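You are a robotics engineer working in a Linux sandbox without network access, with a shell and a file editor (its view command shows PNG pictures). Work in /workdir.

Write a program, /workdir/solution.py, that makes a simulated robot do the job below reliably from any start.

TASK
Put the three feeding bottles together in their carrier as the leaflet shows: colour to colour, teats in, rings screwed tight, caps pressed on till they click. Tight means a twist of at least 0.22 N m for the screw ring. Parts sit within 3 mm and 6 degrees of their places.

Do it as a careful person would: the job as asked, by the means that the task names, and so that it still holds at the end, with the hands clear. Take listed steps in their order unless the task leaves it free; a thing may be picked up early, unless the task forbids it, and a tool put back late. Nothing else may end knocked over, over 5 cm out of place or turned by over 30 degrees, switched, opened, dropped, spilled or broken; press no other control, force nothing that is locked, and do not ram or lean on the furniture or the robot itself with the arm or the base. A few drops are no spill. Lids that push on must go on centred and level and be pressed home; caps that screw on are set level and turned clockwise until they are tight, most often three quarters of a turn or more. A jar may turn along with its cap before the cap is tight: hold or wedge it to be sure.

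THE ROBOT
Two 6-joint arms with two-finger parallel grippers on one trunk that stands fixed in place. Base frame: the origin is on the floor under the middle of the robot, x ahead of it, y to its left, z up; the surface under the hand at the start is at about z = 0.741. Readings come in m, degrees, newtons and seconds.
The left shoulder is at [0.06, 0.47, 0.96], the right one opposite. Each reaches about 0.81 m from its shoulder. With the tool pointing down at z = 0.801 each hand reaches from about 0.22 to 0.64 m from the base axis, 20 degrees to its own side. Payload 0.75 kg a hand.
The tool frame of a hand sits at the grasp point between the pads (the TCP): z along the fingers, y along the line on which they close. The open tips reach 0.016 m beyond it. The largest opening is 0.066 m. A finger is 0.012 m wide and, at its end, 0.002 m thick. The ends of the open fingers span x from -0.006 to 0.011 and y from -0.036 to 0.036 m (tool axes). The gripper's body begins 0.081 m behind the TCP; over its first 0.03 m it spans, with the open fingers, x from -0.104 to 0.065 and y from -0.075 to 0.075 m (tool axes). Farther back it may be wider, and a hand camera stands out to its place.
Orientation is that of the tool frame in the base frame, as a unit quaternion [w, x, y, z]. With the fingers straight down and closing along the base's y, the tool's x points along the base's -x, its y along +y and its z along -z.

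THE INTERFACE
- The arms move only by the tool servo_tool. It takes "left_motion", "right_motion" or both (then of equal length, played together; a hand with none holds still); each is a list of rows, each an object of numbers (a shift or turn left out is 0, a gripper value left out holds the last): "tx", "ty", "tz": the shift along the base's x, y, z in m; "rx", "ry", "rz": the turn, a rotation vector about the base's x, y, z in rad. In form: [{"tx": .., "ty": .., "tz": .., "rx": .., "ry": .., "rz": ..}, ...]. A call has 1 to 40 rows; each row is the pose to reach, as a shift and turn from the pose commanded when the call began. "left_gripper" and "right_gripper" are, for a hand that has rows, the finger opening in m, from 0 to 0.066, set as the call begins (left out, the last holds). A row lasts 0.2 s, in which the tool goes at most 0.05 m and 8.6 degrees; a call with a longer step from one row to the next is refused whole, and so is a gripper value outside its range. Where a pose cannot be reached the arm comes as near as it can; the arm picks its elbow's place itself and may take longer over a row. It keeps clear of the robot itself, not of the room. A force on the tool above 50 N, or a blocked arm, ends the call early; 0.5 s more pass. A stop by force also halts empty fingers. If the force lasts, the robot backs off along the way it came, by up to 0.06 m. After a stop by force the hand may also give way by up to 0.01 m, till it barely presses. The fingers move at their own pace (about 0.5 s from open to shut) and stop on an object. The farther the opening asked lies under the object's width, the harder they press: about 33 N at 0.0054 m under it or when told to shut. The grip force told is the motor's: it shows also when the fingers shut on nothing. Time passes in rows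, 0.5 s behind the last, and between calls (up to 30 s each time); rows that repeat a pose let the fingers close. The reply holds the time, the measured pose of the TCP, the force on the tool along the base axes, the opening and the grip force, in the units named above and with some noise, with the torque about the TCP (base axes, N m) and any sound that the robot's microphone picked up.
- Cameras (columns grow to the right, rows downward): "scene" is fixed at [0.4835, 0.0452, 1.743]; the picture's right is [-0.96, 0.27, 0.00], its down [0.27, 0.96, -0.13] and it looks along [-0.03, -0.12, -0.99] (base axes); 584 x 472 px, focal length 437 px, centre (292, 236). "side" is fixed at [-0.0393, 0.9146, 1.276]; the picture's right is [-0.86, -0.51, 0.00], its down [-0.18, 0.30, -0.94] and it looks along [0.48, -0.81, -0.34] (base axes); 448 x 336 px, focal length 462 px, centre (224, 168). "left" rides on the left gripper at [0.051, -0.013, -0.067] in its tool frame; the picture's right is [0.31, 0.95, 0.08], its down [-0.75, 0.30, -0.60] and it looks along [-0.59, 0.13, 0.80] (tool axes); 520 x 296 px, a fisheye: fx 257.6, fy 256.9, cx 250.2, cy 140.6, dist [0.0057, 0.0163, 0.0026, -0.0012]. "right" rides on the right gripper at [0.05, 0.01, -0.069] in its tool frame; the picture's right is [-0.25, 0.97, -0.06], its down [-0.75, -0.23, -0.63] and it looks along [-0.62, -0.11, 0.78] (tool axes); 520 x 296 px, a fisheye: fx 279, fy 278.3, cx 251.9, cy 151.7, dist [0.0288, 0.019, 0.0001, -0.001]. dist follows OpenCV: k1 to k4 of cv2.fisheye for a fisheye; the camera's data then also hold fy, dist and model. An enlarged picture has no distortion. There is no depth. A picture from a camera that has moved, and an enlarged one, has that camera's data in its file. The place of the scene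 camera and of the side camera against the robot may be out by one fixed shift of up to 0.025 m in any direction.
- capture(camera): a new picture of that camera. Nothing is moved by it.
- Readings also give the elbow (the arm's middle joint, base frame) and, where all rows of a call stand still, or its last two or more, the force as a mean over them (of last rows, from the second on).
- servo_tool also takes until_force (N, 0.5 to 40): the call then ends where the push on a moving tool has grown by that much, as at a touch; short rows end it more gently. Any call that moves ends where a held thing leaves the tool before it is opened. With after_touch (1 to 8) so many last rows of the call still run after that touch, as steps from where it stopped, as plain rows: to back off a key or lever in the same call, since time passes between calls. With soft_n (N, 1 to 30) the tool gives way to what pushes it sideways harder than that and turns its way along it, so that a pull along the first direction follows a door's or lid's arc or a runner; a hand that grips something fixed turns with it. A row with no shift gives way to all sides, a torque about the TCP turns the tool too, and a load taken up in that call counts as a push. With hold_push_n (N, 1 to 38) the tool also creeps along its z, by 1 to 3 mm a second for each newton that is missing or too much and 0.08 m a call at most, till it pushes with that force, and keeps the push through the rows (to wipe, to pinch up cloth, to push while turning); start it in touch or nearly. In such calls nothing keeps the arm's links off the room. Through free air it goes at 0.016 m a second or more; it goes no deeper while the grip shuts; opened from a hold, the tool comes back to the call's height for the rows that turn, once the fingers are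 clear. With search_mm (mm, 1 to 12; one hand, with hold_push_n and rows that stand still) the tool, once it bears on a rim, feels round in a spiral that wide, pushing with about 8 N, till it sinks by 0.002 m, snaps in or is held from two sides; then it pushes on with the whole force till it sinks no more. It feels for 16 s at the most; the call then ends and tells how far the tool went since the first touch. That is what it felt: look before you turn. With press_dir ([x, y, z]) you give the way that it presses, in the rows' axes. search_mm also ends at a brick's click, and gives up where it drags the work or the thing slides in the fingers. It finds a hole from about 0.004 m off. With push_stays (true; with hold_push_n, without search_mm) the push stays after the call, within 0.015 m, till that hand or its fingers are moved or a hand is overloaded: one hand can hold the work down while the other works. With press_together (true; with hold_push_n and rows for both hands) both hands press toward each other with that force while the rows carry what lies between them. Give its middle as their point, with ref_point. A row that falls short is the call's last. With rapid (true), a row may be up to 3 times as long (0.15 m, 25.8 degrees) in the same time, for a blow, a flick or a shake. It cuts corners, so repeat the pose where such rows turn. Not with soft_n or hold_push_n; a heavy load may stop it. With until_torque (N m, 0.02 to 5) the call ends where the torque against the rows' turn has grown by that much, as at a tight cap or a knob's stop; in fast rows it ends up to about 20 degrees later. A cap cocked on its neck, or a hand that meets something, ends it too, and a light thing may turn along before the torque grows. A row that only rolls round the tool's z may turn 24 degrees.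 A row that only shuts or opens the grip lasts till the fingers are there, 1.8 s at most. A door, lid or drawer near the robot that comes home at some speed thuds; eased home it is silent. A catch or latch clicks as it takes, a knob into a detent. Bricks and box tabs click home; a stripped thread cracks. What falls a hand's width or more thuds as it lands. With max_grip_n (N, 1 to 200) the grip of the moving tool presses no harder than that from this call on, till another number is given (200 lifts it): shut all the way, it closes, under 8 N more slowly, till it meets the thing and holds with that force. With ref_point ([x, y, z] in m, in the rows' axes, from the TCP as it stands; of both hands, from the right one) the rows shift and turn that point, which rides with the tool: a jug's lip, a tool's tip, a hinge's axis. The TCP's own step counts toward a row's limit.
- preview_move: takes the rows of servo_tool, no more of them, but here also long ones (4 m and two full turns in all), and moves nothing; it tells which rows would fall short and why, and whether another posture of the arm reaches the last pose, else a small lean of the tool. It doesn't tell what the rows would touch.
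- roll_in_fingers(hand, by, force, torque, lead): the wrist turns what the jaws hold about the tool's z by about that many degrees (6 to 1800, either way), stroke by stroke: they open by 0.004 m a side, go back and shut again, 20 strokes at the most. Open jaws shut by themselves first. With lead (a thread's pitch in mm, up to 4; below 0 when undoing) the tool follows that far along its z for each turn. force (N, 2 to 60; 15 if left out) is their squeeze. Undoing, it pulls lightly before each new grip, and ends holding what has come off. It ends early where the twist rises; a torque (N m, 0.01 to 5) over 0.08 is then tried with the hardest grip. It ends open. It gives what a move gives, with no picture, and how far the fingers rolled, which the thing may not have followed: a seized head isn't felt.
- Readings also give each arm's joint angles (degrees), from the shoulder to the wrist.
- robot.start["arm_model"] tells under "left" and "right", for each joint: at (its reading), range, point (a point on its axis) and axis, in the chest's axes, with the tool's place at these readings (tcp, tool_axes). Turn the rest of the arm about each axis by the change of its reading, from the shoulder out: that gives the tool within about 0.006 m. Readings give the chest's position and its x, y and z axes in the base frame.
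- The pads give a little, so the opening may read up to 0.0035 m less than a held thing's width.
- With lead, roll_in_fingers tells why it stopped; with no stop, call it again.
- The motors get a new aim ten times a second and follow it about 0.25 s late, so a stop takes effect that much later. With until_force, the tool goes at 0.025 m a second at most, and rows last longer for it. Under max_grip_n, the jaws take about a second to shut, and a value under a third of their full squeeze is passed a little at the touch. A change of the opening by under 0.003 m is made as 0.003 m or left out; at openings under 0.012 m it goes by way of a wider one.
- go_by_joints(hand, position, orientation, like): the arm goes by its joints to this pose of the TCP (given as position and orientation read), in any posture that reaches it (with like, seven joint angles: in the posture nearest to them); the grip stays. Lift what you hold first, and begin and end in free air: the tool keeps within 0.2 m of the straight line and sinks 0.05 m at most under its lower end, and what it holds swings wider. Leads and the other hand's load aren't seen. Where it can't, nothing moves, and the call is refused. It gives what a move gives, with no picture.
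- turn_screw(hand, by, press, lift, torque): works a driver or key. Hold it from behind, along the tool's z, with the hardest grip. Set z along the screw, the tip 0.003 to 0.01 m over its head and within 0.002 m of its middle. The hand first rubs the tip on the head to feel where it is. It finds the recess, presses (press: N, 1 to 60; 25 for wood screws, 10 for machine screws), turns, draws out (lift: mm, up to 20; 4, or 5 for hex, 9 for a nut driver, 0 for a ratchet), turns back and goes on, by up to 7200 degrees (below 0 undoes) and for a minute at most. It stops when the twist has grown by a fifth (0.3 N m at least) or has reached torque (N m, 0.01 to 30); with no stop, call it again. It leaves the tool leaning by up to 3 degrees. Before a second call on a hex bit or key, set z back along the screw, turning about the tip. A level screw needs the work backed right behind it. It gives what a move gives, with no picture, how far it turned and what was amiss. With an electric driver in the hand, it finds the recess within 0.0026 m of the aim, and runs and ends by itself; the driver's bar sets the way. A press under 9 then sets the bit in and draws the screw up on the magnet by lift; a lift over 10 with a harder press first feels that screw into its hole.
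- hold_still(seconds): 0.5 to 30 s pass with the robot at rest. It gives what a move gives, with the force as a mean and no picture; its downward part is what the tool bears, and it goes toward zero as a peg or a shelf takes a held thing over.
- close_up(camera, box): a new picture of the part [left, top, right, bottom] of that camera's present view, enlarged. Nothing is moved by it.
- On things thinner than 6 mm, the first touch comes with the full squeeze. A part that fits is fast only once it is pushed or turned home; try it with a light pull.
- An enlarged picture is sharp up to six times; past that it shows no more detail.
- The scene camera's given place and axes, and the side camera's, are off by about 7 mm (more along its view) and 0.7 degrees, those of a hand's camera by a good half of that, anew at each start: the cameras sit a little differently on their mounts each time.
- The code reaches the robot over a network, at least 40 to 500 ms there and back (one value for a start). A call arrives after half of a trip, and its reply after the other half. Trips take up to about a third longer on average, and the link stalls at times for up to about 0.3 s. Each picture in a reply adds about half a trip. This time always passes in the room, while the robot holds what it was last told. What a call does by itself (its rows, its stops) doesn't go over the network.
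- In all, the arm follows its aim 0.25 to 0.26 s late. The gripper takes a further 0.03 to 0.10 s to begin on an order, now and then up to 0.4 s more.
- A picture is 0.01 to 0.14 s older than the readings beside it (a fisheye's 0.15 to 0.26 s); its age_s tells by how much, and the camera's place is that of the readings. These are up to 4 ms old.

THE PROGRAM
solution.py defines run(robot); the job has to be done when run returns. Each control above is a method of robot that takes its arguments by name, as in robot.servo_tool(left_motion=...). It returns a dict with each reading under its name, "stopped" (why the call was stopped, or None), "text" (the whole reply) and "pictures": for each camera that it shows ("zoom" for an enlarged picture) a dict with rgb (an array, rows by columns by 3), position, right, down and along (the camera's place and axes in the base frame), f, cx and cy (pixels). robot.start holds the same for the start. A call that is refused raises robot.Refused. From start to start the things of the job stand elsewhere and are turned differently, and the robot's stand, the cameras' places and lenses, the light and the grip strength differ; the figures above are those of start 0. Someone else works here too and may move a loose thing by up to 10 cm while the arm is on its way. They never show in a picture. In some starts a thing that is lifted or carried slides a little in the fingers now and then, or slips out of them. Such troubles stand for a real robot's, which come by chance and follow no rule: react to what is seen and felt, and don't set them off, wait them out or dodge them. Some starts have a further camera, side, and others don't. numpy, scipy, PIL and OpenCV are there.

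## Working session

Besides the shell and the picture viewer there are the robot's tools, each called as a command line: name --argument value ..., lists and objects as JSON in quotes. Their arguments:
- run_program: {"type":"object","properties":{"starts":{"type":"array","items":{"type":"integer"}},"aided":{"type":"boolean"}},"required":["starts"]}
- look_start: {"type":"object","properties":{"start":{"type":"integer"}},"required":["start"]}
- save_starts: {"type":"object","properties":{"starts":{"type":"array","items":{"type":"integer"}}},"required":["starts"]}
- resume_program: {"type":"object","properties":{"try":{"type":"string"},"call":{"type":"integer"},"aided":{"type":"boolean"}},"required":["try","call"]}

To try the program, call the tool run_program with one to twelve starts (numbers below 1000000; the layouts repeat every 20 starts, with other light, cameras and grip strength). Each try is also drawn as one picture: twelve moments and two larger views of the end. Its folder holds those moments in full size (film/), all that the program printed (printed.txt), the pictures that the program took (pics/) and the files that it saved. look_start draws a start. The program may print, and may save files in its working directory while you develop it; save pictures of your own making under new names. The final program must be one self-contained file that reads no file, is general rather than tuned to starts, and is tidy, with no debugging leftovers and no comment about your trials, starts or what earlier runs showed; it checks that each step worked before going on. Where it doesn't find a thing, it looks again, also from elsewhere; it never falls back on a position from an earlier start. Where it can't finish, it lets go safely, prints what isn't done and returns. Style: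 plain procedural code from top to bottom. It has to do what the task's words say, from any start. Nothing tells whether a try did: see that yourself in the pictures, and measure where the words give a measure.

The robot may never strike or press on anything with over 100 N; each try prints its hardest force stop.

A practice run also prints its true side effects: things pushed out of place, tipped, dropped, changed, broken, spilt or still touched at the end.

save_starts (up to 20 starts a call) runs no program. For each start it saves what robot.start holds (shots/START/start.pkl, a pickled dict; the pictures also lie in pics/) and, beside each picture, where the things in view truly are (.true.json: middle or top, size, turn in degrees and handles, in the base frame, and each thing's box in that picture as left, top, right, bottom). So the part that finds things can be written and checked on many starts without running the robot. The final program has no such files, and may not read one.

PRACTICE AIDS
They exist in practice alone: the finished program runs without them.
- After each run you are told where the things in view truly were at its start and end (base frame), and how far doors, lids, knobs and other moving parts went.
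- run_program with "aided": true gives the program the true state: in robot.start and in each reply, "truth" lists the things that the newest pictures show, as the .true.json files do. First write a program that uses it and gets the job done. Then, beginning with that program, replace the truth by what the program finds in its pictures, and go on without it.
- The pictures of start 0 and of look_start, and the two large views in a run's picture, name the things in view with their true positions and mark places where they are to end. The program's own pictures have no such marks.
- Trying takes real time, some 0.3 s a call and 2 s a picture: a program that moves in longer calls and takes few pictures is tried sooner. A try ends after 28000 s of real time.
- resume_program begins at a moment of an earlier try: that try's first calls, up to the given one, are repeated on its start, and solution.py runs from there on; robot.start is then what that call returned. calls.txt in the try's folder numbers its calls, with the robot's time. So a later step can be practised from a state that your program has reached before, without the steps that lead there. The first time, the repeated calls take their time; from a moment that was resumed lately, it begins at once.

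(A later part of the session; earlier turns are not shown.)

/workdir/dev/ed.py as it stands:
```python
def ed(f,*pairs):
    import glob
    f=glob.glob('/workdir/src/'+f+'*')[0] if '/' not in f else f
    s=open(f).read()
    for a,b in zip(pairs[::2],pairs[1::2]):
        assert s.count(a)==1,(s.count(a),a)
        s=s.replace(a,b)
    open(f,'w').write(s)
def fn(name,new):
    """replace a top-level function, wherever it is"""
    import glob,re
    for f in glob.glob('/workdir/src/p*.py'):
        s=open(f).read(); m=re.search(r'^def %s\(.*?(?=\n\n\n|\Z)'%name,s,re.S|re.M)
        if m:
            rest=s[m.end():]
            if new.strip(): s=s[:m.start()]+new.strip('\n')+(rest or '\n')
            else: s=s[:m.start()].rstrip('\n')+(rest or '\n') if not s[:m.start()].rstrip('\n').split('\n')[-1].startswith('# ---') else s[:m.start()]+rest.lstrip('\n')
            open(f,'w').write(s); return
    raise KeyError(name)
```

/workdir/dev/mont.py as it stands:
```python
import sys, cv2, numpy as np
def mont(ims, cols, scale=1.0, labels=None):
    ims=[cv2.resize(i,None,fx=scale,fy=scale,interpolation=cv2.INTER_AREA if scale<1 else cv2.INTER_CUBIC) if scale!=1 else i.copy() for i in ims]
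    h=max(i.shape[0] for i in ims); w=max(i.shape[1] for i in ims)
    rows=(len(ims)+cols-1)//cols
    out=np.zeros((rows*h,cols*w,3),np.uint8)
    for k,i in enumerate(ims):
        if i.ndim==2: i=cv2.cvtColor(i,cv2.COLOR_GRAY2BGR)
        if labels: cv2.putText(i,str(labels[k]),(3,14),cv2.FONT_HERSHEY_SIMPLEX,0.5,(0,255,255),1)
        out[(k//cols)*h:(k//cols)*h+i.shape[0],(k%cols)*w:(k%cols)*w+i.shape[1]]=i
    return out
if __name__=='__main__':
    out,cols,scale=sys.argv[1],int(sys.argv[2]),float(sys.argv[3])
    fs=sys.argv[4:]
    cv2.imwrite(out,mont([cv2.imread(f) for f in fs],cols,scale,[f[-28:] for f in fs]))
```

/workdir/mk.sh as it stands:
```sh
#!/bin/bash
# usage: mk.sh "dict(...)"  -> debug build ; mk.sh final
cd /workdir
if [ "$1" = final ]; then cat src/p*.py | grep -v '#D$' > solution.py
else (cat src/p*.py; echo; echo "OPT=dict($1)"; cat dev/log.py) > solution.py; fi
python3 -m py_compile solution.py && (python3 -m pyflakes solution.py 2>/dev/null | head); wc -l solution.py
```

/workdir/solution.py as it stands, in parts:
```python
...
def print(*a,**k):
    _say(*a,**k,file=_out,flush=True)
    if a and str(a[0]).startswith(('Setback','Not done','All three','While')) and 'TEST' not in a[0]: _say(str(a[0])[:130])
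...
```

```bash
cd /workdir && cat src/p6_plan.py
```

```text
# ---------------------------------------------------------------- room to move

HAND_BOXES = np.array([[[-104, -75, -112], [66, 75, -81]], [[-135, -75, -260], [66, 75, -112]]]) * MM
HAND_POINTS = np.vstack([np.column_stack(grid(*map(np.linspace, *box, (8, 7, 2)))) for box in HAND_BOXES])
SHOULDER_SKIN = np.vstack([loop(height, 80)[::3] for height in (-110, -50, 0, 45)])
CAMERA_RADIUS = 17 * MM
TRAY_RIM = 11 * MM
LEAFLET_SLOPE = 1.45
ELBOW_ROOM = 20 * MM


def leaflet_points(job):
    """Points of the leaflet, which slopes up and away from its foot."""
    cells, eye, origin = CELLS[::3, ::3][job.table.leaflet[::3, ::3]], job.overview.pose[:3, 3], job.carrier.pose[:3, 3]
    if len(cells) < 20:
        return np.zeros((0, 3))
    distances = norm(cells - origin, axis=1)
    foot = cells[distances < distances.min() + 0.03].mean(0)
    away = (foot - origin) / norm(foot - origin)
    behind = (cells - origin) @ away - distances.min() + 0.01
    along = LEAFLET_SLOPE * behind / (eye[2] - LEAFLET_SLOPE * (eye - cells) @ away)
    points = cells + along[:, None] * (eye - cells)
    return points[(behind > 0) & (norm(points - foot, axis=1) < 0.42)]


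def skin_points(job, things):
    return np.vstack([np.zeros((0, 3)), *(apply(thing.pose, job.size * thing.shape.skin) for thing in things)])


def headroom(job, arm, tools, points):
    """For each tool pose, how far points of the tool are clear of the table, and how far of the robot's stand."""
    points = apply(tools, points)
    return np.min([points[..., 2], distance_to_thing(job, stand_under(job, arm), points)], axis=-1)


def hand_things(job, arm, gaps):
    """The fingers, at one gap or several, and what they hold, in the tool's frame."""
    held = [copy_of(arm.held, arm.hold)] if arm.held else []
    return [finger for gap in np.atleast_1d(gaps) for finger in fingers(job, np.eye(4), gap)] + held


def crowding(job, arm, tools, gap, touching=None):
    """For each tool pose, how badly the hand and what it holds lack room: 0 with room enough, 1 in touch.
    The fingers and what they hold may touch the things named, and then also the table."""
    others = [thing for thing in job.things if thing is not arm.held and thing not in (touching or [])]
    points = np.vstack([job.leaflet, ROUGH_BASE + arm.shoulder + SHOULDER_SKIN, skin_points(job, job.trays + others)])
    middle = tools[:, :3, 3].mean(0)
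    near = norm(points - middle, axis=1) < norm(tools[:, :3, 3] - middle, axis=1).max() + 0.24
    points = apply(inv(tools), np.vstack([points[near], middle - Z])).astype(np.float32)
    everything = np.concatenate([points, apply(inv(tools), skin_points(job, touching or []))], 1)
    camera = camera_in_tool(arm)[:3, 3]
    rooms = [norm(everything - camera, axis=-1).min(1) - CAMERA_RADIUS,
             *headroom(job, arm, tools, camera[None]) - TRAY_FLOOR - CAMERA_RADIUS,
             *headroom(job, arm, tools, HAND_POINTS) - TRAY_FLOOR,
             *(np.maximum(low - everything, everything - high).max(-1).min(1) for low, high in HAND_BOXES)]
    for thing in hand_things(job, arm, gap):
        height, off_stand = headroom(job, arm, tools, skin_points(job, [thing]))
        rooms += [distance_to_thing(job, thing, points).min(1), off_stand - 5 * MM,
                  height - TRAY_RIM if touching is None else ELBOW_ROOM + 4 * height]
    return (np.maximum(1 - np.array(rooms) / ELBOW_ROOM, 0) ** 3).sum(0)


def within_reach(arm, pose):
    """The pose, shifted level by as little as it takes to reach it; toward the shoulder if that will do."""
    ways, angles = grid(np.arange(0, 0.4, 4 * MM), np.arange(0, 360, 45) * DEG)
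    poses = shift(ways[:, None] * turn(Z, bearing(arm.shoulder - pose[:3, 3]) + angles)[:, :3, 0]) @ pose
    return poses[np.argmax(strain(arm, poses) < 0.9)]


def best_of(job, arm, tools, costs, gap, touching=None):
    """The best of the tool poses, once their costs are raised by their strain and their lack of room."""
    rolls = joints_for(arm, tools)[:, 5]
    costs = costs + strain(arm, tools) + 0.03 * abs(rolls - joints_now(job, arm)[5]) + (abs(rolls) > 160 * DEG)
    best = Record(cost=np.inf, arm=arm, index=0, tool=tools[0])
    for batch in np.array_split(np.argsort(costs), len(costs) // 40 + 1)[:20]:
        if costs[batch[0]] < best.cost:
            totals = costs[batch] + 4 * crowding(job, arm, tools[batch], gap, touching)
            if totals.min() < best.cost:
                best.cost, best.index = totals.min(), batch[totals.argmin()]
                best.tool = tools[best.index]
    return best


def whim(job, count=1):
    """Random costs, so that a step that has failed is tried in another way."""
    return min(job.retries, 3) * job.chance.uniform(0, 0.3, count)


def travel(job, arm, goal, gap=None):
    """Takes the hand to the goal, over whatever stands in the way; an empty hand takes on the gap."""
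    gap = None if arm.held else gap
    ends = tool_now(job, arm), goal
    best = Record(cost=np.inf)
    for height in np.arange(min(end[2, 3] for end in ends), 0.34, 0.03):
        route = [within_reach(arm, raised(end, height - end[2, 3])) for end in ends if height > end[2, 3]] + [goal]
        path = path_through(arm, [ends[0], *route], 0.02)
        lengths = norm(np.diff(np.vstack([ends[0][:3, 3], path[:, :3, 3]]), axis=0), axis=1) + 3 * MM
        lack = lengths @ crowding(job, arm, path, max(gap or 0, gap_now(job, arm)))
        if 20 * lack + lengths.sum() < best.cost:
            best = Record(cost=20 * lack + lengths.sum(), route=route, lack=lack)
        if lengths.sum() >= best.cost:
            break
    if best.lack > 0.004: print('      travel lack %.3f' % best.lack)  #D
    go(job, arm, best.route, 0.03 if arm.held else 0.04, gap=gap)


def sight_share(job, arm, tools, thing, gap):
    """For each tool pose, how much of a thing the hand's camera sees."""
    points = skin_points(job, [thing])
    points = points[::len(points) // 30]
    lens = Record(**{**vars(arm.last_view), "pose": camera_in_tool(arm)})
    local = apply(inv(tools), points)
    rays = unit(lens.pose[:3, 3] - local)
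    others = [other for other in job.things if other not in (thing, arm.held, job.carrier, *stack_under(job, thing))]
    others.append(stand_under(job, arm))
    seen = (in_picture(lens, pixels(lens, local)).ravel()
            & unblocked(job, np.vstack(local), np.vstack(rays), hand_things(job, arm, gap))
            & unblocked(job, np.tile(points, (len(tools), 1)), np.vstack(rays @ inv(tools[:, :3, :3])), others))
    return seen.reshape(len(tools), -1).mean(1)


def viewpoint(job, arm, anchor, thing, gap):
    """A pose a little back from the anchor, with room enough, from which the hand's camera sees most of a thing;
    it looks aslant at one that may have tumbled."""
    *offsets, tilts = grid([-0.03, 0, 0.025, 0.05, 0.09, 0.14], [0, -0.04, 0.04, -0.08, 0.08],
                           [-0.03, -0.055, -0.085], np.array([0, 20, 40]) * DEG)
    offsets = np.column_stack(offsets)
    tools = anchor @ turn(Y, tilts) @ shift(offsets)
    steepness = unit((tools @ camera_in_tool(arm))[:, :3, 3] - middle_of(job, thing))[:, 2]
    costs = (4 * norm(offsets * [1.5, 1.5, 1], axis=1) + 0.5 * tilts + whim(job, len(tools))
             + 8 * thing.tumbled * np.maximum(steepness - 0.87, 0)
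             + 3 * np.maximum(0.95 - sight_share(job, arm, tools, thing, gap), 0) ** 1.5)
    return best_of(job, arm, tools, costs, gap).tool


# ---------------------------------------------------------------- where to grip and where to work

POCKET_FLOOR = 8 * MM
# What a part is set on, and how far up that it comes to rest.
SEATS = {"teat": ("bottle", 90.3 * MM), "ring": ("bottle", 93.5 * MM), "cap": ("ring", 17 * MM)}
THREAD_PITCH, THREAD_LENGTH = 3 * MM, 6 * MM
QUARTERS = ALL_ROUND[::6]
TILTS = np.r_[0, 8, 16, 23, 29, 35:52:4, 62, 69, 90:181:15, -16, -29, -42, -52, -62, -69, -90:-180:-15] * DEG
CARRIER_WALLS = [*shift(np.column_stack(grid([-113, -39, 39, 113], 0, 22)) * MM) @ QUARTERS[1],
                 *shift(np.column_stack(grid([-78, 0, 78], [-35.5, 35.5], 22)) * MM)]
# Where the fingertips may grip a thing: poses, their cost, the width there in mm and the steepest tilt in degrees.
SITES = {
    "carrier": [(wall @ QUARTERS[::2], 8 * norm(wall[:2, 3]), 22, 49) for wall in CARRIER_WALLS],
    "bottle": [(raised(QUARTERS, 58 * MM), 0, 52, 180), (raised(QUARTERS, 68 * MM), 0.5, 52, 180),
               (raised(ALL_ROUND, 88 * MM), 2, 43, 110), (raised(QUARTERS, 22 * MM), 2.5, 52, 180)],
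    "teat": [(raised(ALL_ROUND, 32 * MM), 0, 11.2, 95), (raised(ALL_ROUND, 8 * MM), 1.5, 40, 180)],
    "ring": [(raised(ALL_ROUND, 8.5 * MM), 0, 51, 180), (raised(ALL_ROUND, 12.5 * MM), 0.6, 51, 75)],
    "cap": [(raised(ALL_ROUND, 11 * MM), 0, 49.7, 180), (raised(ALL_ROUND, 17 * MM), 0.2, 49.7, 180),
            (raised(ALL_ROUND, 15 * MM) @ shift(-6 * MM * X), 1.5, 49.7, 50)],
}
# The turns that leave a thing alike, how hard it is gripped, and the least gap at which it is still in the fingers.
GRIPS = {
    "carrier": Record(spins=QUARTERS[:1], force=200, least=6 * MM, soft=False),
    "bottle": Record(spins=QUARTERS, force=200, least=28 * MM, soft=False),
    "teat": Record(spins=ALL_ROUND, force=9, least=3 * MM, soft=True),
    "ring": Record(spins=ALL_ROUND, force=200, least=34 * MM, soft=False),
    "cap": Record(spins=ALL_ROUND, force=11, least=34 * MM, soft=True),
}
REGRASP_COST = 1.5
MEETING_POINT = np.array([0.38, 0, 0.3])


def part_of(job, kind, pocket):
    return next(part for part in job.parts if (part.kind, part.pocket) == (kind, pocket))


def scaled(job, poses):
    return shift((job.size - 1) * poses[..., :3, 3]) @ poses


def seat_of(job, part):
    """The pose in which a part is to be let go."""
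    if part.kind == "bottle":
        place = (COLOURS.index(part.pocket) - 1) * POCKET_PITCH * MM * X + POCKET_FLOOR * Z
        return job.carrier.pose @ shift(job.size * place)
    kind, height = SEATS[part.kind]
    return part_of(job, kind, part.pocket).pose @ shift(job.size * height * Z)


def place_of(job, part):
    """Where a part that is aboard sits: on its seat, or lower by the turns that it has had."""
    return raised(seat_of(job, part), -min(THREAD_PITCH * part.turned / (360 * DEG), THREAD_LENGTH))


def gripping(sites, tilts):
    """The tool poses that grip at sites, closing along their y, tilted about it from straight down their z.
    Slanting fingers reach a little farther, so that they don't squeeze a round thing away."""
    onward = 6 * MM * np.sin(tilts) * abs(np.cos(tilts))
    return sites @ shift(np.multiply.outer(onward, X)) @ turn(Y, np.pi - tilts) @ shift(-PAD)


def reach_cost(arm, points, tilts):
    """How awkward it is for an arm to get to points with the best of these outward tilts."""
    sites = shift(points) @ turn(Z, bearing(points - arm.shoulder))
    return np.min([strain(arm, gripping(sites, tilt)) + tilt ** 2 for tilt in tilts], axis=0)


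def ready_arms(job):
    return [arm for arm in job.arms if arm.mounted]


def nearest_arm(arms, thing):
    return min(arms, key=lambda arm: norm((thing.pose[:3, 3] - arm.shoulder)[:2]))


def parts_near(job, arm):
    return [part for part in job.things if part.pocket and nearest_arm(job.arms, part) is arm]


def too_steep(thing, tilts):
    """Whether the hand is tilted too far against a thing's axis to put the thing on its place."""
    return abs(tilts) > (49 if thing.kind in ("bottle", "carrier") else 75) * DEG


def opening_for(width):
    return min(width + 23 * MM, WIDE_OPEN)


def placing_costs(job, arm, thing, holds, target, gap):
    """For each way to hold a thing, how awkward it is to bring the thing to the target, spun as suits best."""
    placings = target @ GRIPS[thing.kind].spins[:, None] @ holds
    rolls = joints_for(arm, placings)[..., 5] - joints_for(arm, thing.pose @ holds)[:, 5]
    costs = strain(arm, raised(placings, 0.04)) + 9 * (abs(rolls) > np.pi) + 9 * too_steep(thing, np.pi - lean(holds))
    usable = costs < 9
    if usable.any():
        distinct, which = np.unique(placings[usable].round(6), axis=0, return_inverse=True)
        lack = crowding(job, arm, distinct, gap, [thing, job.carrier, *stack_under(job, thing)])
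        costs[usable] += (4 if thing is job.carrier else 1.2) * lack[which.ravel()]
    return costs.min(0)


def grasps(job, arm, thing, target):
    """For each of a thing's sets of sites, the arm's best grasp there: easy now, and also at the target if possible."""
    for sites, cost, width, steepest in SITES[thing.kind]:
        numbers, tilts = grid(range(len(sites)), TILTS[abs(TILTS) <= steepest * DEG])
        holds = gripping(scaled(job, sites)[numbers], tilts)
        tools, width = thing.pose @ holds, job.size * width * MM
        later = placing_costs(job, arm, thing, holds, target, opening_for(width))
        if thing is not job.carrier:
            later = np.minimum(later, REGRASP_COST) + np.minimum(strain(arm, raised(tools, 0.06)), 2) / 2
        now = (cost + whim(job) + whim(job, len(tools))
               + (np.minimum(tilts ** 2, abs(tilts)) + (np.pi - lean(tools)) ** 2) / 2)
        plan = best_of(job, arm, tools, now + later + 99 * (lean(tools) < 115 * DEG), [opening_for(width), width],
                       [thing, *stack_under(job, thing)])
        plan.width = width
        yield plan


def plan_grasp(job, thing, target):
    """The arm and the tool pose that take a thing most easily; the arm notes how wide the thing is there."""
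    plan = min((plan for arm in ready_arms(job) for plan in grasps(job, arm, thing, target)),
               key=lambda plan: plan.cost)
    print('   grasp', plan.arm.side, 'cost %.2f tilt %.0f strain %.2f crowd %.2f' % (plan.cost, 180 - lean(plan.tool) / DEG, strain(plan.arm, plan.tool), crowding(job, plan.arm, plan.tool[None], opening_for(plan.width), [thing])[0]), 'site %.0f hold %.0f' % ((inv(thing.pose) @ plan.tool @ shift(PAD))[2, 3] * 1000, 180 - lean(inv(thing.pose) @ plan.tool) / DEG), (joints_for(plan.arm, plan.tool) / DEG).round())  #D
    if plan.cost > 12 + 8 * min(job.retries, 3):
        raise Setback(f"no hand can get at the {name_of(thing)}")
    plan.arm.width = plan.width
    return plan.arm, plan.tool


def stack_under(job, part):
    """The other parts that are aboard in the same pocket."""
    return [other for other in job.things if other.aboard and other.pocket == part.pocket and other is not part]


def plan_rest(job, arm):
    """A pose on a free spot of the table for the held part, from which some hand can take it to its place:
    upright if this hand can do that, or else lying so that the next grasp can come from its top's side."""
    part, grip = arm.held, GRIPS[arm.held.kind]
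    spots = CELLS[::8, ::8][smoothed(job.table.bare, cv2.MORPH_ERODE, 0.1)[::8, ::8]]
    room = distance_to_feet(job, job.trays + [thing for thing in job.things if thing is not part], spots)
    near = np.flatnonzero((room > 0.05) & (norm(spots - arm.shoulder * [1, 1, 0], axis=1) < 0.56))
    if not near.size:
        raise Setback(f"there is no free spot for the {name_of(part)}")
    leans = np.r_[0, TUMBLED_LEANS[part.kind]] * DEG
    attitudes = turn(Y, leans)[:, None] @ grip.spins
    attitudes = attitudes[range(len(leans)), lean(attitudes @ inv(arm.hold)).argmax(1)]
    spot, heading, rest = grid(near, range(len(ALL_ROUND)), range(len(leans)))
    places = shift(spots[spot]) @ ALL_ROUND[heading]
    tools = places @ resting(job, part, attitudes)[rest] @ inv(arm.hold)
    next_tools = gripping(raised(places, 0.04), -45 * DEG * (leans[rest] > 0))
    onward = np.min([strain(other, next_tools) + reach_cost(other, seat_of(job, part)[:3, 3] + 0.06 * Z, TILTS[:7])
                     for other in ready_arms(job)], axis=0)
    costs = (2 * leans[rest] + (np.pi - lean(tools)) ** 2 / 2 + np.minimum(onward, 3)
             + 20 * np.maximum(0.12 - room[spot], 0) + norm(spots[spot] - part.pose[:3, 3], axis=1))
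    return best_of(job, arm, tools, costs, opening_for(arm.width), []).tool @ arm.hold


def plan_handover(job, giver):
    """The tool poses of the hand that holds a ring or cap and of the other one, which takes it from its top's side."""
    taker = other_arm(job, giver)
    heading, slant, spin, quarter = grid([-30, 0, 30], range(30, 91, 15), range(0, 360, 15), [-90, 90])
    poses = (shift(MEETING_POINT) @ turn(Z, bearing(taker.shoulder - giver.shoulder) + heading * DEG)
             @ turn(Y, slant * DEG) @ turn(Z, spin * DEG))
    sites = turn(Z, bearing(inv(giver.hold)[:3, 1]) - np.pi / 2 + quarter * DEG) @ SITES[giver.held.kind][0][0][0]
    giving, taking = poses @ inv(giver.hold), poses @ gripping(scaled(job, sites), 0)
    costs = whim(job, len(poses))
    for arm, tools in ((giver, giving), (taker, taking), (taker, taking @ shift(-0.1 * Z))):
        wrist = joints_for(arm, tools)[:, 3:] - [0, 70 * DEG, 0]
        costs += strain(arm, tools) + (np.pi - lean(tools)) ** 2 + wrist ** 2 @ [0.3, 1, 0.1]
    print('   handover cost %.2f' % costs.min(), *[(joints_for(a, t[costs.argmin()]) / DEG).round() for a, t in ((giver, giving), (taker, taking))])  #D
    return giving[costs.argmin()], taking[costs.argmin()]


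def work_cost(job, poses):
    """For each pose of the carrier, how awkward the work that is left would be there."""
    tops = apply(poses, job.size * (np.outer([-1, 0, 1], POCKET_PITCH * MM * X) + 0.16 * Z))
    costs = [reach_cost(arm, tops, TILTS[:4]) for arm in job.arms if parts_near(job, arm)]
    costs.append(np.min([reach_cost(arm, tops, [0]) for arm in ready_arms(job)], axis=0))
    return np.max(costs, axis=(0, 2))


def slide_way(job):
    """The poses through which the carrier slides, in a bow past the trays, to a bare spot where the work is easy."""
    carrier = job.carrier
    under = distance_to_feet(job, [carrier], CELLS) < 0.03
    free = (job.table.bare | under) & (floor_at(job, CELLS) == 0) & (CELLS[..., 0] > STAND_CORNER[0] + 0.01)
    inside, outside = (cv2.distanceTransform(mask.astype(np.uint8), cv2.DIST_L2, 5) for mask in (free, ~free))
    cramp = np.maximum(1 - (inside - outside) * CELL / 0.035, 0) ** 2
    edge = job.size * carrier.shape.skin[carrier.shape.skin[:, 2] < 3 * MM][::2]

    def poses(moves):
        return shift(moves * [1, 1, 0]) @ carrier.pose @ turn(Z, moves[..., 2])

    def tightness(places):
        return np.hstack([at_cells(cramp, apply(some, edge)).max(-1) for some in np.array_split(places, 10)])

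    offsets = CELLS[::3, ::3][free[::3, ::3]] - carrier.pose[:3, 3]
    offsets = offsets[norm(offsets, axis=1) < 0.45]
    ends = np.vstack([offsets + angle * Z for angle in np.arange(-90, 91, 15) * DEG])
    costs = work_cost(job, poses(ends)) + norm(ends * [0.5, 0.5, 0.15], axis=1) + tightness(poses(ends))
    end, aside, angle = grid(np.argsort(costs)[:150], np.linspace(-0.09, 0.09, 9), np.linspace(-45, 45, 7) * DEG)
    bows = aside[:, None] * turn(Z, bearing(ends[end]))[:, :3, 1] + np.outer(angle, Z)
    shares = np.linspace(0, 1, 13)[1:, None, None]
    ways = poses(shares * ends[end] + 4 * shares * (1 - shares) * bows)
    cramps = np.array([tightness(places) for places in ways])
    best = np.argmin(costs[end] + cramps.max(0) + cramps.mean(0) + norm(bows * [0.5, 0.5, 0.15], axis=1))
    print('   slide', ends[end[best]] * [1000, 1000, 1 / DEG], bows[best] * [1000, 1000, 1 / DEG], 'work %.2f' % work_cost(job, ways[-1:, best])[0], 'clear', (35 - 35 * cramps[:, best] ** .5).round())  #D
    return ways[:, best]
```

```bash
cd /workdir && python3 - <<'E'
import sys; sys.path.insert(0,'dev')
from ed import *
ed('p6', "route=route, lack=lack)", "route=route)", "    if best.lack > 0.004: print('      travel lack %.3f' % best.lack)  #D\n", "")
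E
./mk.sh final; awk 'length>120' solution.py; python3 dev/unused.py; wc -l solution.py; cp -r src src_bak9; cp solution.py final_v3.py; cat src/p7_find.py
```

```text
2020 solution.py
unused ['run'] dup []
fields never read ['identity']
unknown ['setback']
2020 solution.py


# ---------------------------------------------------------------- finding everything

TRAY_CORNERS = np.column_stack(grid([-0.088, 0.088], [-0.065, 0.065], TRAY_FLOOR))
PARKINGS = np.array([55, 88, 0, 50]) * DEG
# Looks over the table with a hand: share of the way from the parts to the carrier, tilt out and aside, roll, range.
OVERLOOKS = ((0.3, 0, 0, 0, 0.22), (0.6, 0, 0, -100, 0.22), (0.6, -15, 20, -30, 0.22), (0.3, 30, 0, 0, 0.22),
             (0.3, 15, -20, 40, 0.24), (0.6, 0, 0, 110, 0.22), (0.6, 30, 20, -20, 0.28), (0.3, 0, -20, -60, 0.3))
CARRIER_LOOKS = ((1, 0, 0, 0, 0.22), (1, 20, -15, -70, 0.24), (1, 0, 0, -150, 0.22), (1, -10, 20, 60, 0.24),
                 (1, 0, 0, 130, 0.28))


def park(job, arm, angle=PARKINGS[0]):
    """Draws the hand back to beside its shoulder."""
    inward = turn(Z, -np.sign(arm.shoulder[1]) * angle)
    pose = shift(ROUGH_BASE + arm.shoulder) @ inward @ shift([0.17, 0, 0.03]) @ turn(Y, np.pi)
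    if norm((tool_now(job, arm) - pose)[:3, 3]) > 0.05:
        travel(job, arm, pose, WIDE_OPEN)


def make_way_for(job, arm):
    park(job, other_arm(job, arm))


def view_around(job, arm, aim):
    """A view of the hand's camera, with the cells round the aim that it shows."""
    view = hand_view(job, arm)
    cells = CELLS[(norm(CELLS - aim, axis=-1) < 0.25) & ~job.table.leaflet]
    view.cells = cells[in_picture(view, pixels(view, cells))]
    return view


def overlooks(job, arm, things, looks):
    """Views of the hand's camera from all sides over these things and the carrier."""
    make_way_for(job, arm)
    halves = np.array_split([thing.pose[:3, 3] * [1, 1, 0] for thing in things], min(2, len(things)))
    for number, (share, tilt, aside, roll, distance) in enumerate(looks):
        aim = (1 - share) * halves[number * len(halves) // len(looks)].mean(0) + share * job.carrier.pose[:3, 3]
        attitude = (turn(Z, bearing(aim - arm.shoulder)) @ turn(X, aside * DEG) @ turn(Y, np.pi - tilt * DEG)
                    @ turn(Z, roll * DEG))
        ahead = apply(arm.mount, np.outer(np.arange(distance, 1, 0.01), [0, -0.25, 1]))
        tools = shift(aim + 0.02 * Z) @ attitude @ shift(-ahead)
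        travel(job, arm, within_reach(arm, tools[np.argmax(tools[:, 2, 3] > 0.17)]), WIDE_OPEN)
        yield view_around(job, arm, aim)


def sidelong_looks(job, thing):
    """Views of the nearest hand's camera from three sides of a thing."""
    arm, middle = nearest_arm(ready_arms(job), thing), middle_of(job, thing)
    make_way_for(job, arm)
    for roll in (-110, 0, 110):
        anchor = within_reach(arm, upright_over(arm, middle + 0.03 * Z, roll * DEG))
        travel(job, arm, viewpoint(job, arm, anchor, thing, WIDE_OPEN), WIDE_OPEN)
        yield view_around(job, arm, middle)


def looks_around(job):
    """Sets of views to search in: the scene camera's with the arms parked one way or another, then the hands',
    first into the trays' hidden corners and then over the table."""
    for angle in PARKINGS:
        for arm in job.arms:
            park(job, arm, angle)
        look_from_above(job)
        if len(job.trays) == 2 or angle == PARKINGS[-1]:
            yield enlarged_views(job)
    for tray in job.trays * bool(ready_arms(job) and not any(arm.held for arm in job.arms)):
        for corner in apply(tray.pose, job.size * TRAY_CORNERS):
            nook = make_thing("cap", "white", shift(corner))
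            if hidden_share(job, nook) > 0.15:
                yield from ([view] for view in sidelong_looks(job, nook))
    for arm in job.arms:
        known = [thing for thing in missing(job) if thing.pose is not None] or job.things
        if arm.mounted and not arm.held:
            yield from ([view] for view in overlooks(job, arm, known, OVERLOOKS))


def guess_size(job, views):
    """A first measure of how large the things are, against their shapes."""
    for kind, doubt in (("ring", 0.05), ("carrier", 0.02)):
        found = search(job, views, make_thing(kind, "white", None), len(missing(job, kind)), doubt)
        job.size *= np.mean([probe.larger for probe in found] or [1])


def cargo(job):
    return [part for part in job.parts if part.aboard]


def align_carrier(job, view):
    """Fits the carrier together with the parts aboard, each taken to be on its place; returns their support."""
    for part in cargo(job):
        part.pose = place_of(job, part)
    return refit(job, view, [job.carrier, *cargo(job)], job.carrier.pose,
                 [4, 4, 0, 0, 0, 2], [15, 15, 0, 0, 0, 10])


def carrier_guesses(job, views):
    """Poses in which the carrier may stand: where it was, and then where a search finds it."""
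    if job.carrier.pose is not None:
        yield job.carrier.pose
    for probe in search(job, views, job.carrier, 1, 0.012, FAIR_SUPPORT):
        yield probe.pose


def find_carrier(job, views):
    """Adds the carrier and the parts aboard to the job's things, if the views show them."""
    for job.carrier.pose in carrier_guesses(job, views):
        if align_carrier(job, best_view(views, job.carrier)) > SURE_SUPPORT:
            job.things += [job.carrier, *cargo(job)]
            return


def survey(job):
    """Finds anew everything that isn't in a hand; returns the views that it took."""
    if resumed(job): return  #D
    seen = []
    for views in looks_around(job):
        if not seen:
            job.things = [arm.held for arm in job.arms if arm.held]
        if not (seen or job.calibrations):
            guess_size(job, views)
        seen += views
        if missing(job, "carrier"):
            find_carrier(job, views)
        find_unmoved(job, views)
        for kind in ("ring", "teat", "bottle", "cap"):
            if missing(job, kind):
                find_missing(job, views, missing(job, kind))
        print(' missing', [(t.kind, t.colour) for t in missing(job)])  #D
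        if not missing(job):
            break
    if missing(job, "carrier"):
        raise Setback("the carrier is nowhere to be seen")
    for part in missing(job):
        part.tumbled = bool(job.calibrations)
    if len(job.calibrations) < 2 and not cargo(job):
        job.leaflet = leaflet_points(job)
    return seen


def calibrate(job, views, looks):
    """Measures where the scene camera and each arm that has work to do truly stand, from a survey's views and from
    looks with the hands. The views of earlier calibrations count too, with the things where they stood then."""
    for view in views:
        view.flow = camera_flow(job, view, np.eye(4))
        note_sightings(job, view, 3)
    adjust(job, job.views + views)
    for arm in job.arms:
        own = parts_near(job, arm)
        hand_views = list(overlooks(job, arm, own, looks)) if own else []
        if own and not arm.mounted:
            mount_camera(job, arm, hand_views)
        for view in hand_views:
            if register(job, view):
                views.append(view)
                adjust(job, job.views + views)
        if 2 * sum(view.arm is arm for view in views) < len(hand_views):
            raise Setback(f"the {arm.side} hand's pictures don't match the scene camera's")
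    for reach in (3, 2):
        for view in views:
            note_sightings(job, view, reach)
        adjust(job, job.views + views)
    landmarks = {id(thing): copy_of(thing, thing.pose) for thing in job.things}
    for view in views:
        view.rgb = view.lab = None
        for line in view.sightings:
            line.thing = landmarks[id(line.thing)]
    job.views += views
    job.calibrations.append(looks)
    note_calibration(job)  #D
```

run_program --starts '[4013]'

```text
start 4013: the program ran to its end; ended at 1500 s after 823 calls; force stops 0; side effects: none; picture: runs/069_start4013/film.png
truly, at the start (base frame, m): bottle carrier middle [0.529, 0.072, 0.769], turned 107.0 degrees; feeding bottle middle [0.439, 0.385, 0.805], turned 134.0 degrees; bottle teat middle [0.363, 0.254, 0.776], turned 144.0 degrees; feeding bottle middle [0.521, 0.399, 0.805], turned 154.0 degrees; bottle teat middle [0.445, 0.294, 0.776], turned -73.0 degrees; feeding bottle middle [0.364, 0.361, 0.805], turned -102.0 degrees; bottle teat middle [0.52, 0.286, 0.776], turned 1.0 degrees; screw ring middle [0.485, -0.186, 0.765], turned 178.0 degrees; teat cap middle [0.678, -0.232, 0.774], turned 177.0 degrees; screw ring middle [0.665, -0.162, 0.765], turned 78.0 degrees; teat cap middle [0.498, -0.275, 0.774], turned -95.0 degrees; screw ring middle [0.576, -0.166, 0.765], turned -16.0 degrees; teat cap middle [0.599, -0.236, 0.774], turned 40.0 degrees; bottle drying tray middle [0.449, 0.324, 0.756], turned -79.0 degrees; ring drying tray middle [0.583, -0.204, 0.756], turned -81.0 degrees; leaflet middle [0.784, 0.151, 0.883], turned -77.0 degrees
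truly, at the end (base frame, m): bottle carrier middle [0.318, -0.013, 0.769], turned 93.0 degrees; feeding bottle middle [0.322, -0.095, 0.81], turned 1.0 degrees; bottle teat middle [0.322, -0.096, 0.877], turned -80.0 degrees; feeding bottle middle [0.318, -0.013, 0.81], turned 90.0 degrees; bottle teat middle [0.317, -0.012, 0.877], turned -117.0 degrees; feeding bottle middle [0.313, 0.069, 0.81], turned -179.0 degrees; bottle teat middle [0.314, 0.07, 0.877], turned -47.0 degrees; screw ring middle [0.322, -0.095, 0.862], turned 74.0 degrees; teat cap middle [0.322, -0.095, 0.887], turned -144.0 degrees; screw ring middle [0.318, -0.013, 0.862], turned -38.0 degrees; teat cap middle [0.318, -0.013, 0.887], turned -95.0 degrees; screw ring middle [0.313, 0.069, 0.862], turned -52.0 degrees; teat cap middle [0.313, 0.069, 0.887], turned 56.0 degrees; bottle drying tray middle [0.45, 0.324, 0.756], turned -79.0 degrees
Setback: the fingers shut to 0 mm at the carrier
All three bottles are put together.
```

View /workdir/runs/069_start4013/film.png

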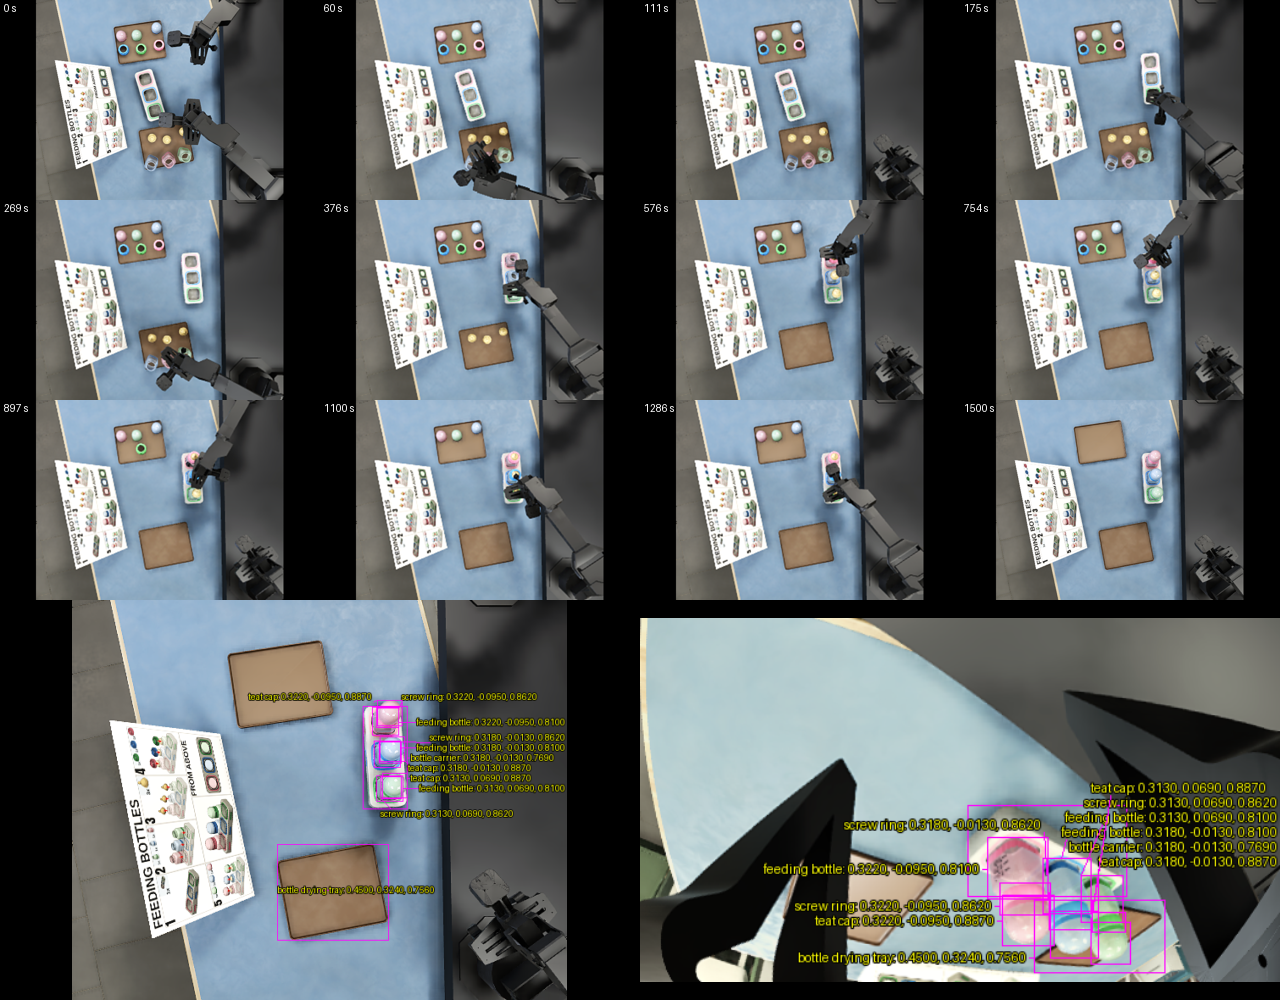

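```bash
cd /workdir; ls runs/069_start4013 runs/069_start4013/film; ls runs/069_start4013/pics | wc -l; sed -n 40,75p runs/069_start4013/calls.txt | cut -c1-200; df -h /workdir | tail -1
```

```text
runs/069_start4013:
calls.txt
film
film.png
pics
printed.txt
solution.py

runs/069_start4013/film:
00_0s.png
01_60s.png
02_111s.png
03_175s.png
04_269s.png
05_376s.png
06_576s.png
07_754s.png
08_897s.png
09_1100s.png
10_1286s.png
11_1500s.png
342
40 104.0 s servo_tool
41 104.2 s capture
42 110.8 s servo_tool
43 111.0 s capture
44 112.2 s close_up
45 112.5 s close_up
46 112.8 s close_up
47 113.2 s close_up
48 113.5 s close_up
49 118.5 s servo_tool
50 118.7 s capture
51 121.7 s servo_tool
52 123.6 s servo_tool
53 126.1 s servo_tool
54 127.2 s servo_tool
55 128.1 s servo_tool
56 129.2 s servo_tool
57 131.3 s servo_tool
58 133.1 s hold_still
59 134.8 s hold_still
60 139.2 s servo_tool
61 139.3 s capture
62 140.5 s close_up
63 140.8 s close_up
64 141.1 s close_up
65 141.4 s close_up
66 141.7 s close_up
67 155.8 s servo_tool
68 156.1 s capture
69 160.7 s servo_tool
70 162.6 s servo_tool
71 164.9 s servo_tool
72 166.0 s servo_tool
73 169.1 s servo_tool
74 172.2 s servo_tool
75 175.4 s servo_tool
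/dev/vda        252G   20G   62G  24% /
```

```bash
cd /workdir && ls -l --time-style=full-iso runs/069_start4013/ final_v3.py | cut -c30-; ls runs/069_start4013/pics | sed -n 40,90p | grep png | tr '\n' ' '
```

```text
6 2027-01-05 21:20:27.036777185 +0000 final_v3.py



597 1970-01-01 00:00:00.000000000 +0000 calls.txt
096 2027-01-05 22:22:41.636313190 +0000 film
490 1970-01-01 00:00:00.000000000 +0000 film.png
288 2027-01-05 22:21:51.534830120 +0000 pics
 85 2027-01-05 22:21:55.740311254 +0000 printed.txt
906 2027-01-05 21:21:57.154086281 +0000 solution.py
038_right.png 040_right.png 043_right.png 045_right.png 048_right.png 051_right.png 053_right.png 056_scene.png 057_zoom.png 058_zoom.png 059_zoom.png 060_zoom.png 061_zoom.png 064_left.png 077_scene.png 078_zoom.png 079_zoom.png 080_zoom.png 081_zoom.png 082_zoom.png 085_left.png 100_scene.png 101_zoom.png 102_zoom.png 103_zoom.png 104_zoom.png 
```

```bash
cd /workdir && P=runs/069_start4013/pics; python3 dev/mont.py v/a.png 2 1 $P/064_left.png $P/085_left.png $P/056_scene.png $P/077_scene.png
```

```text
(no output)
```

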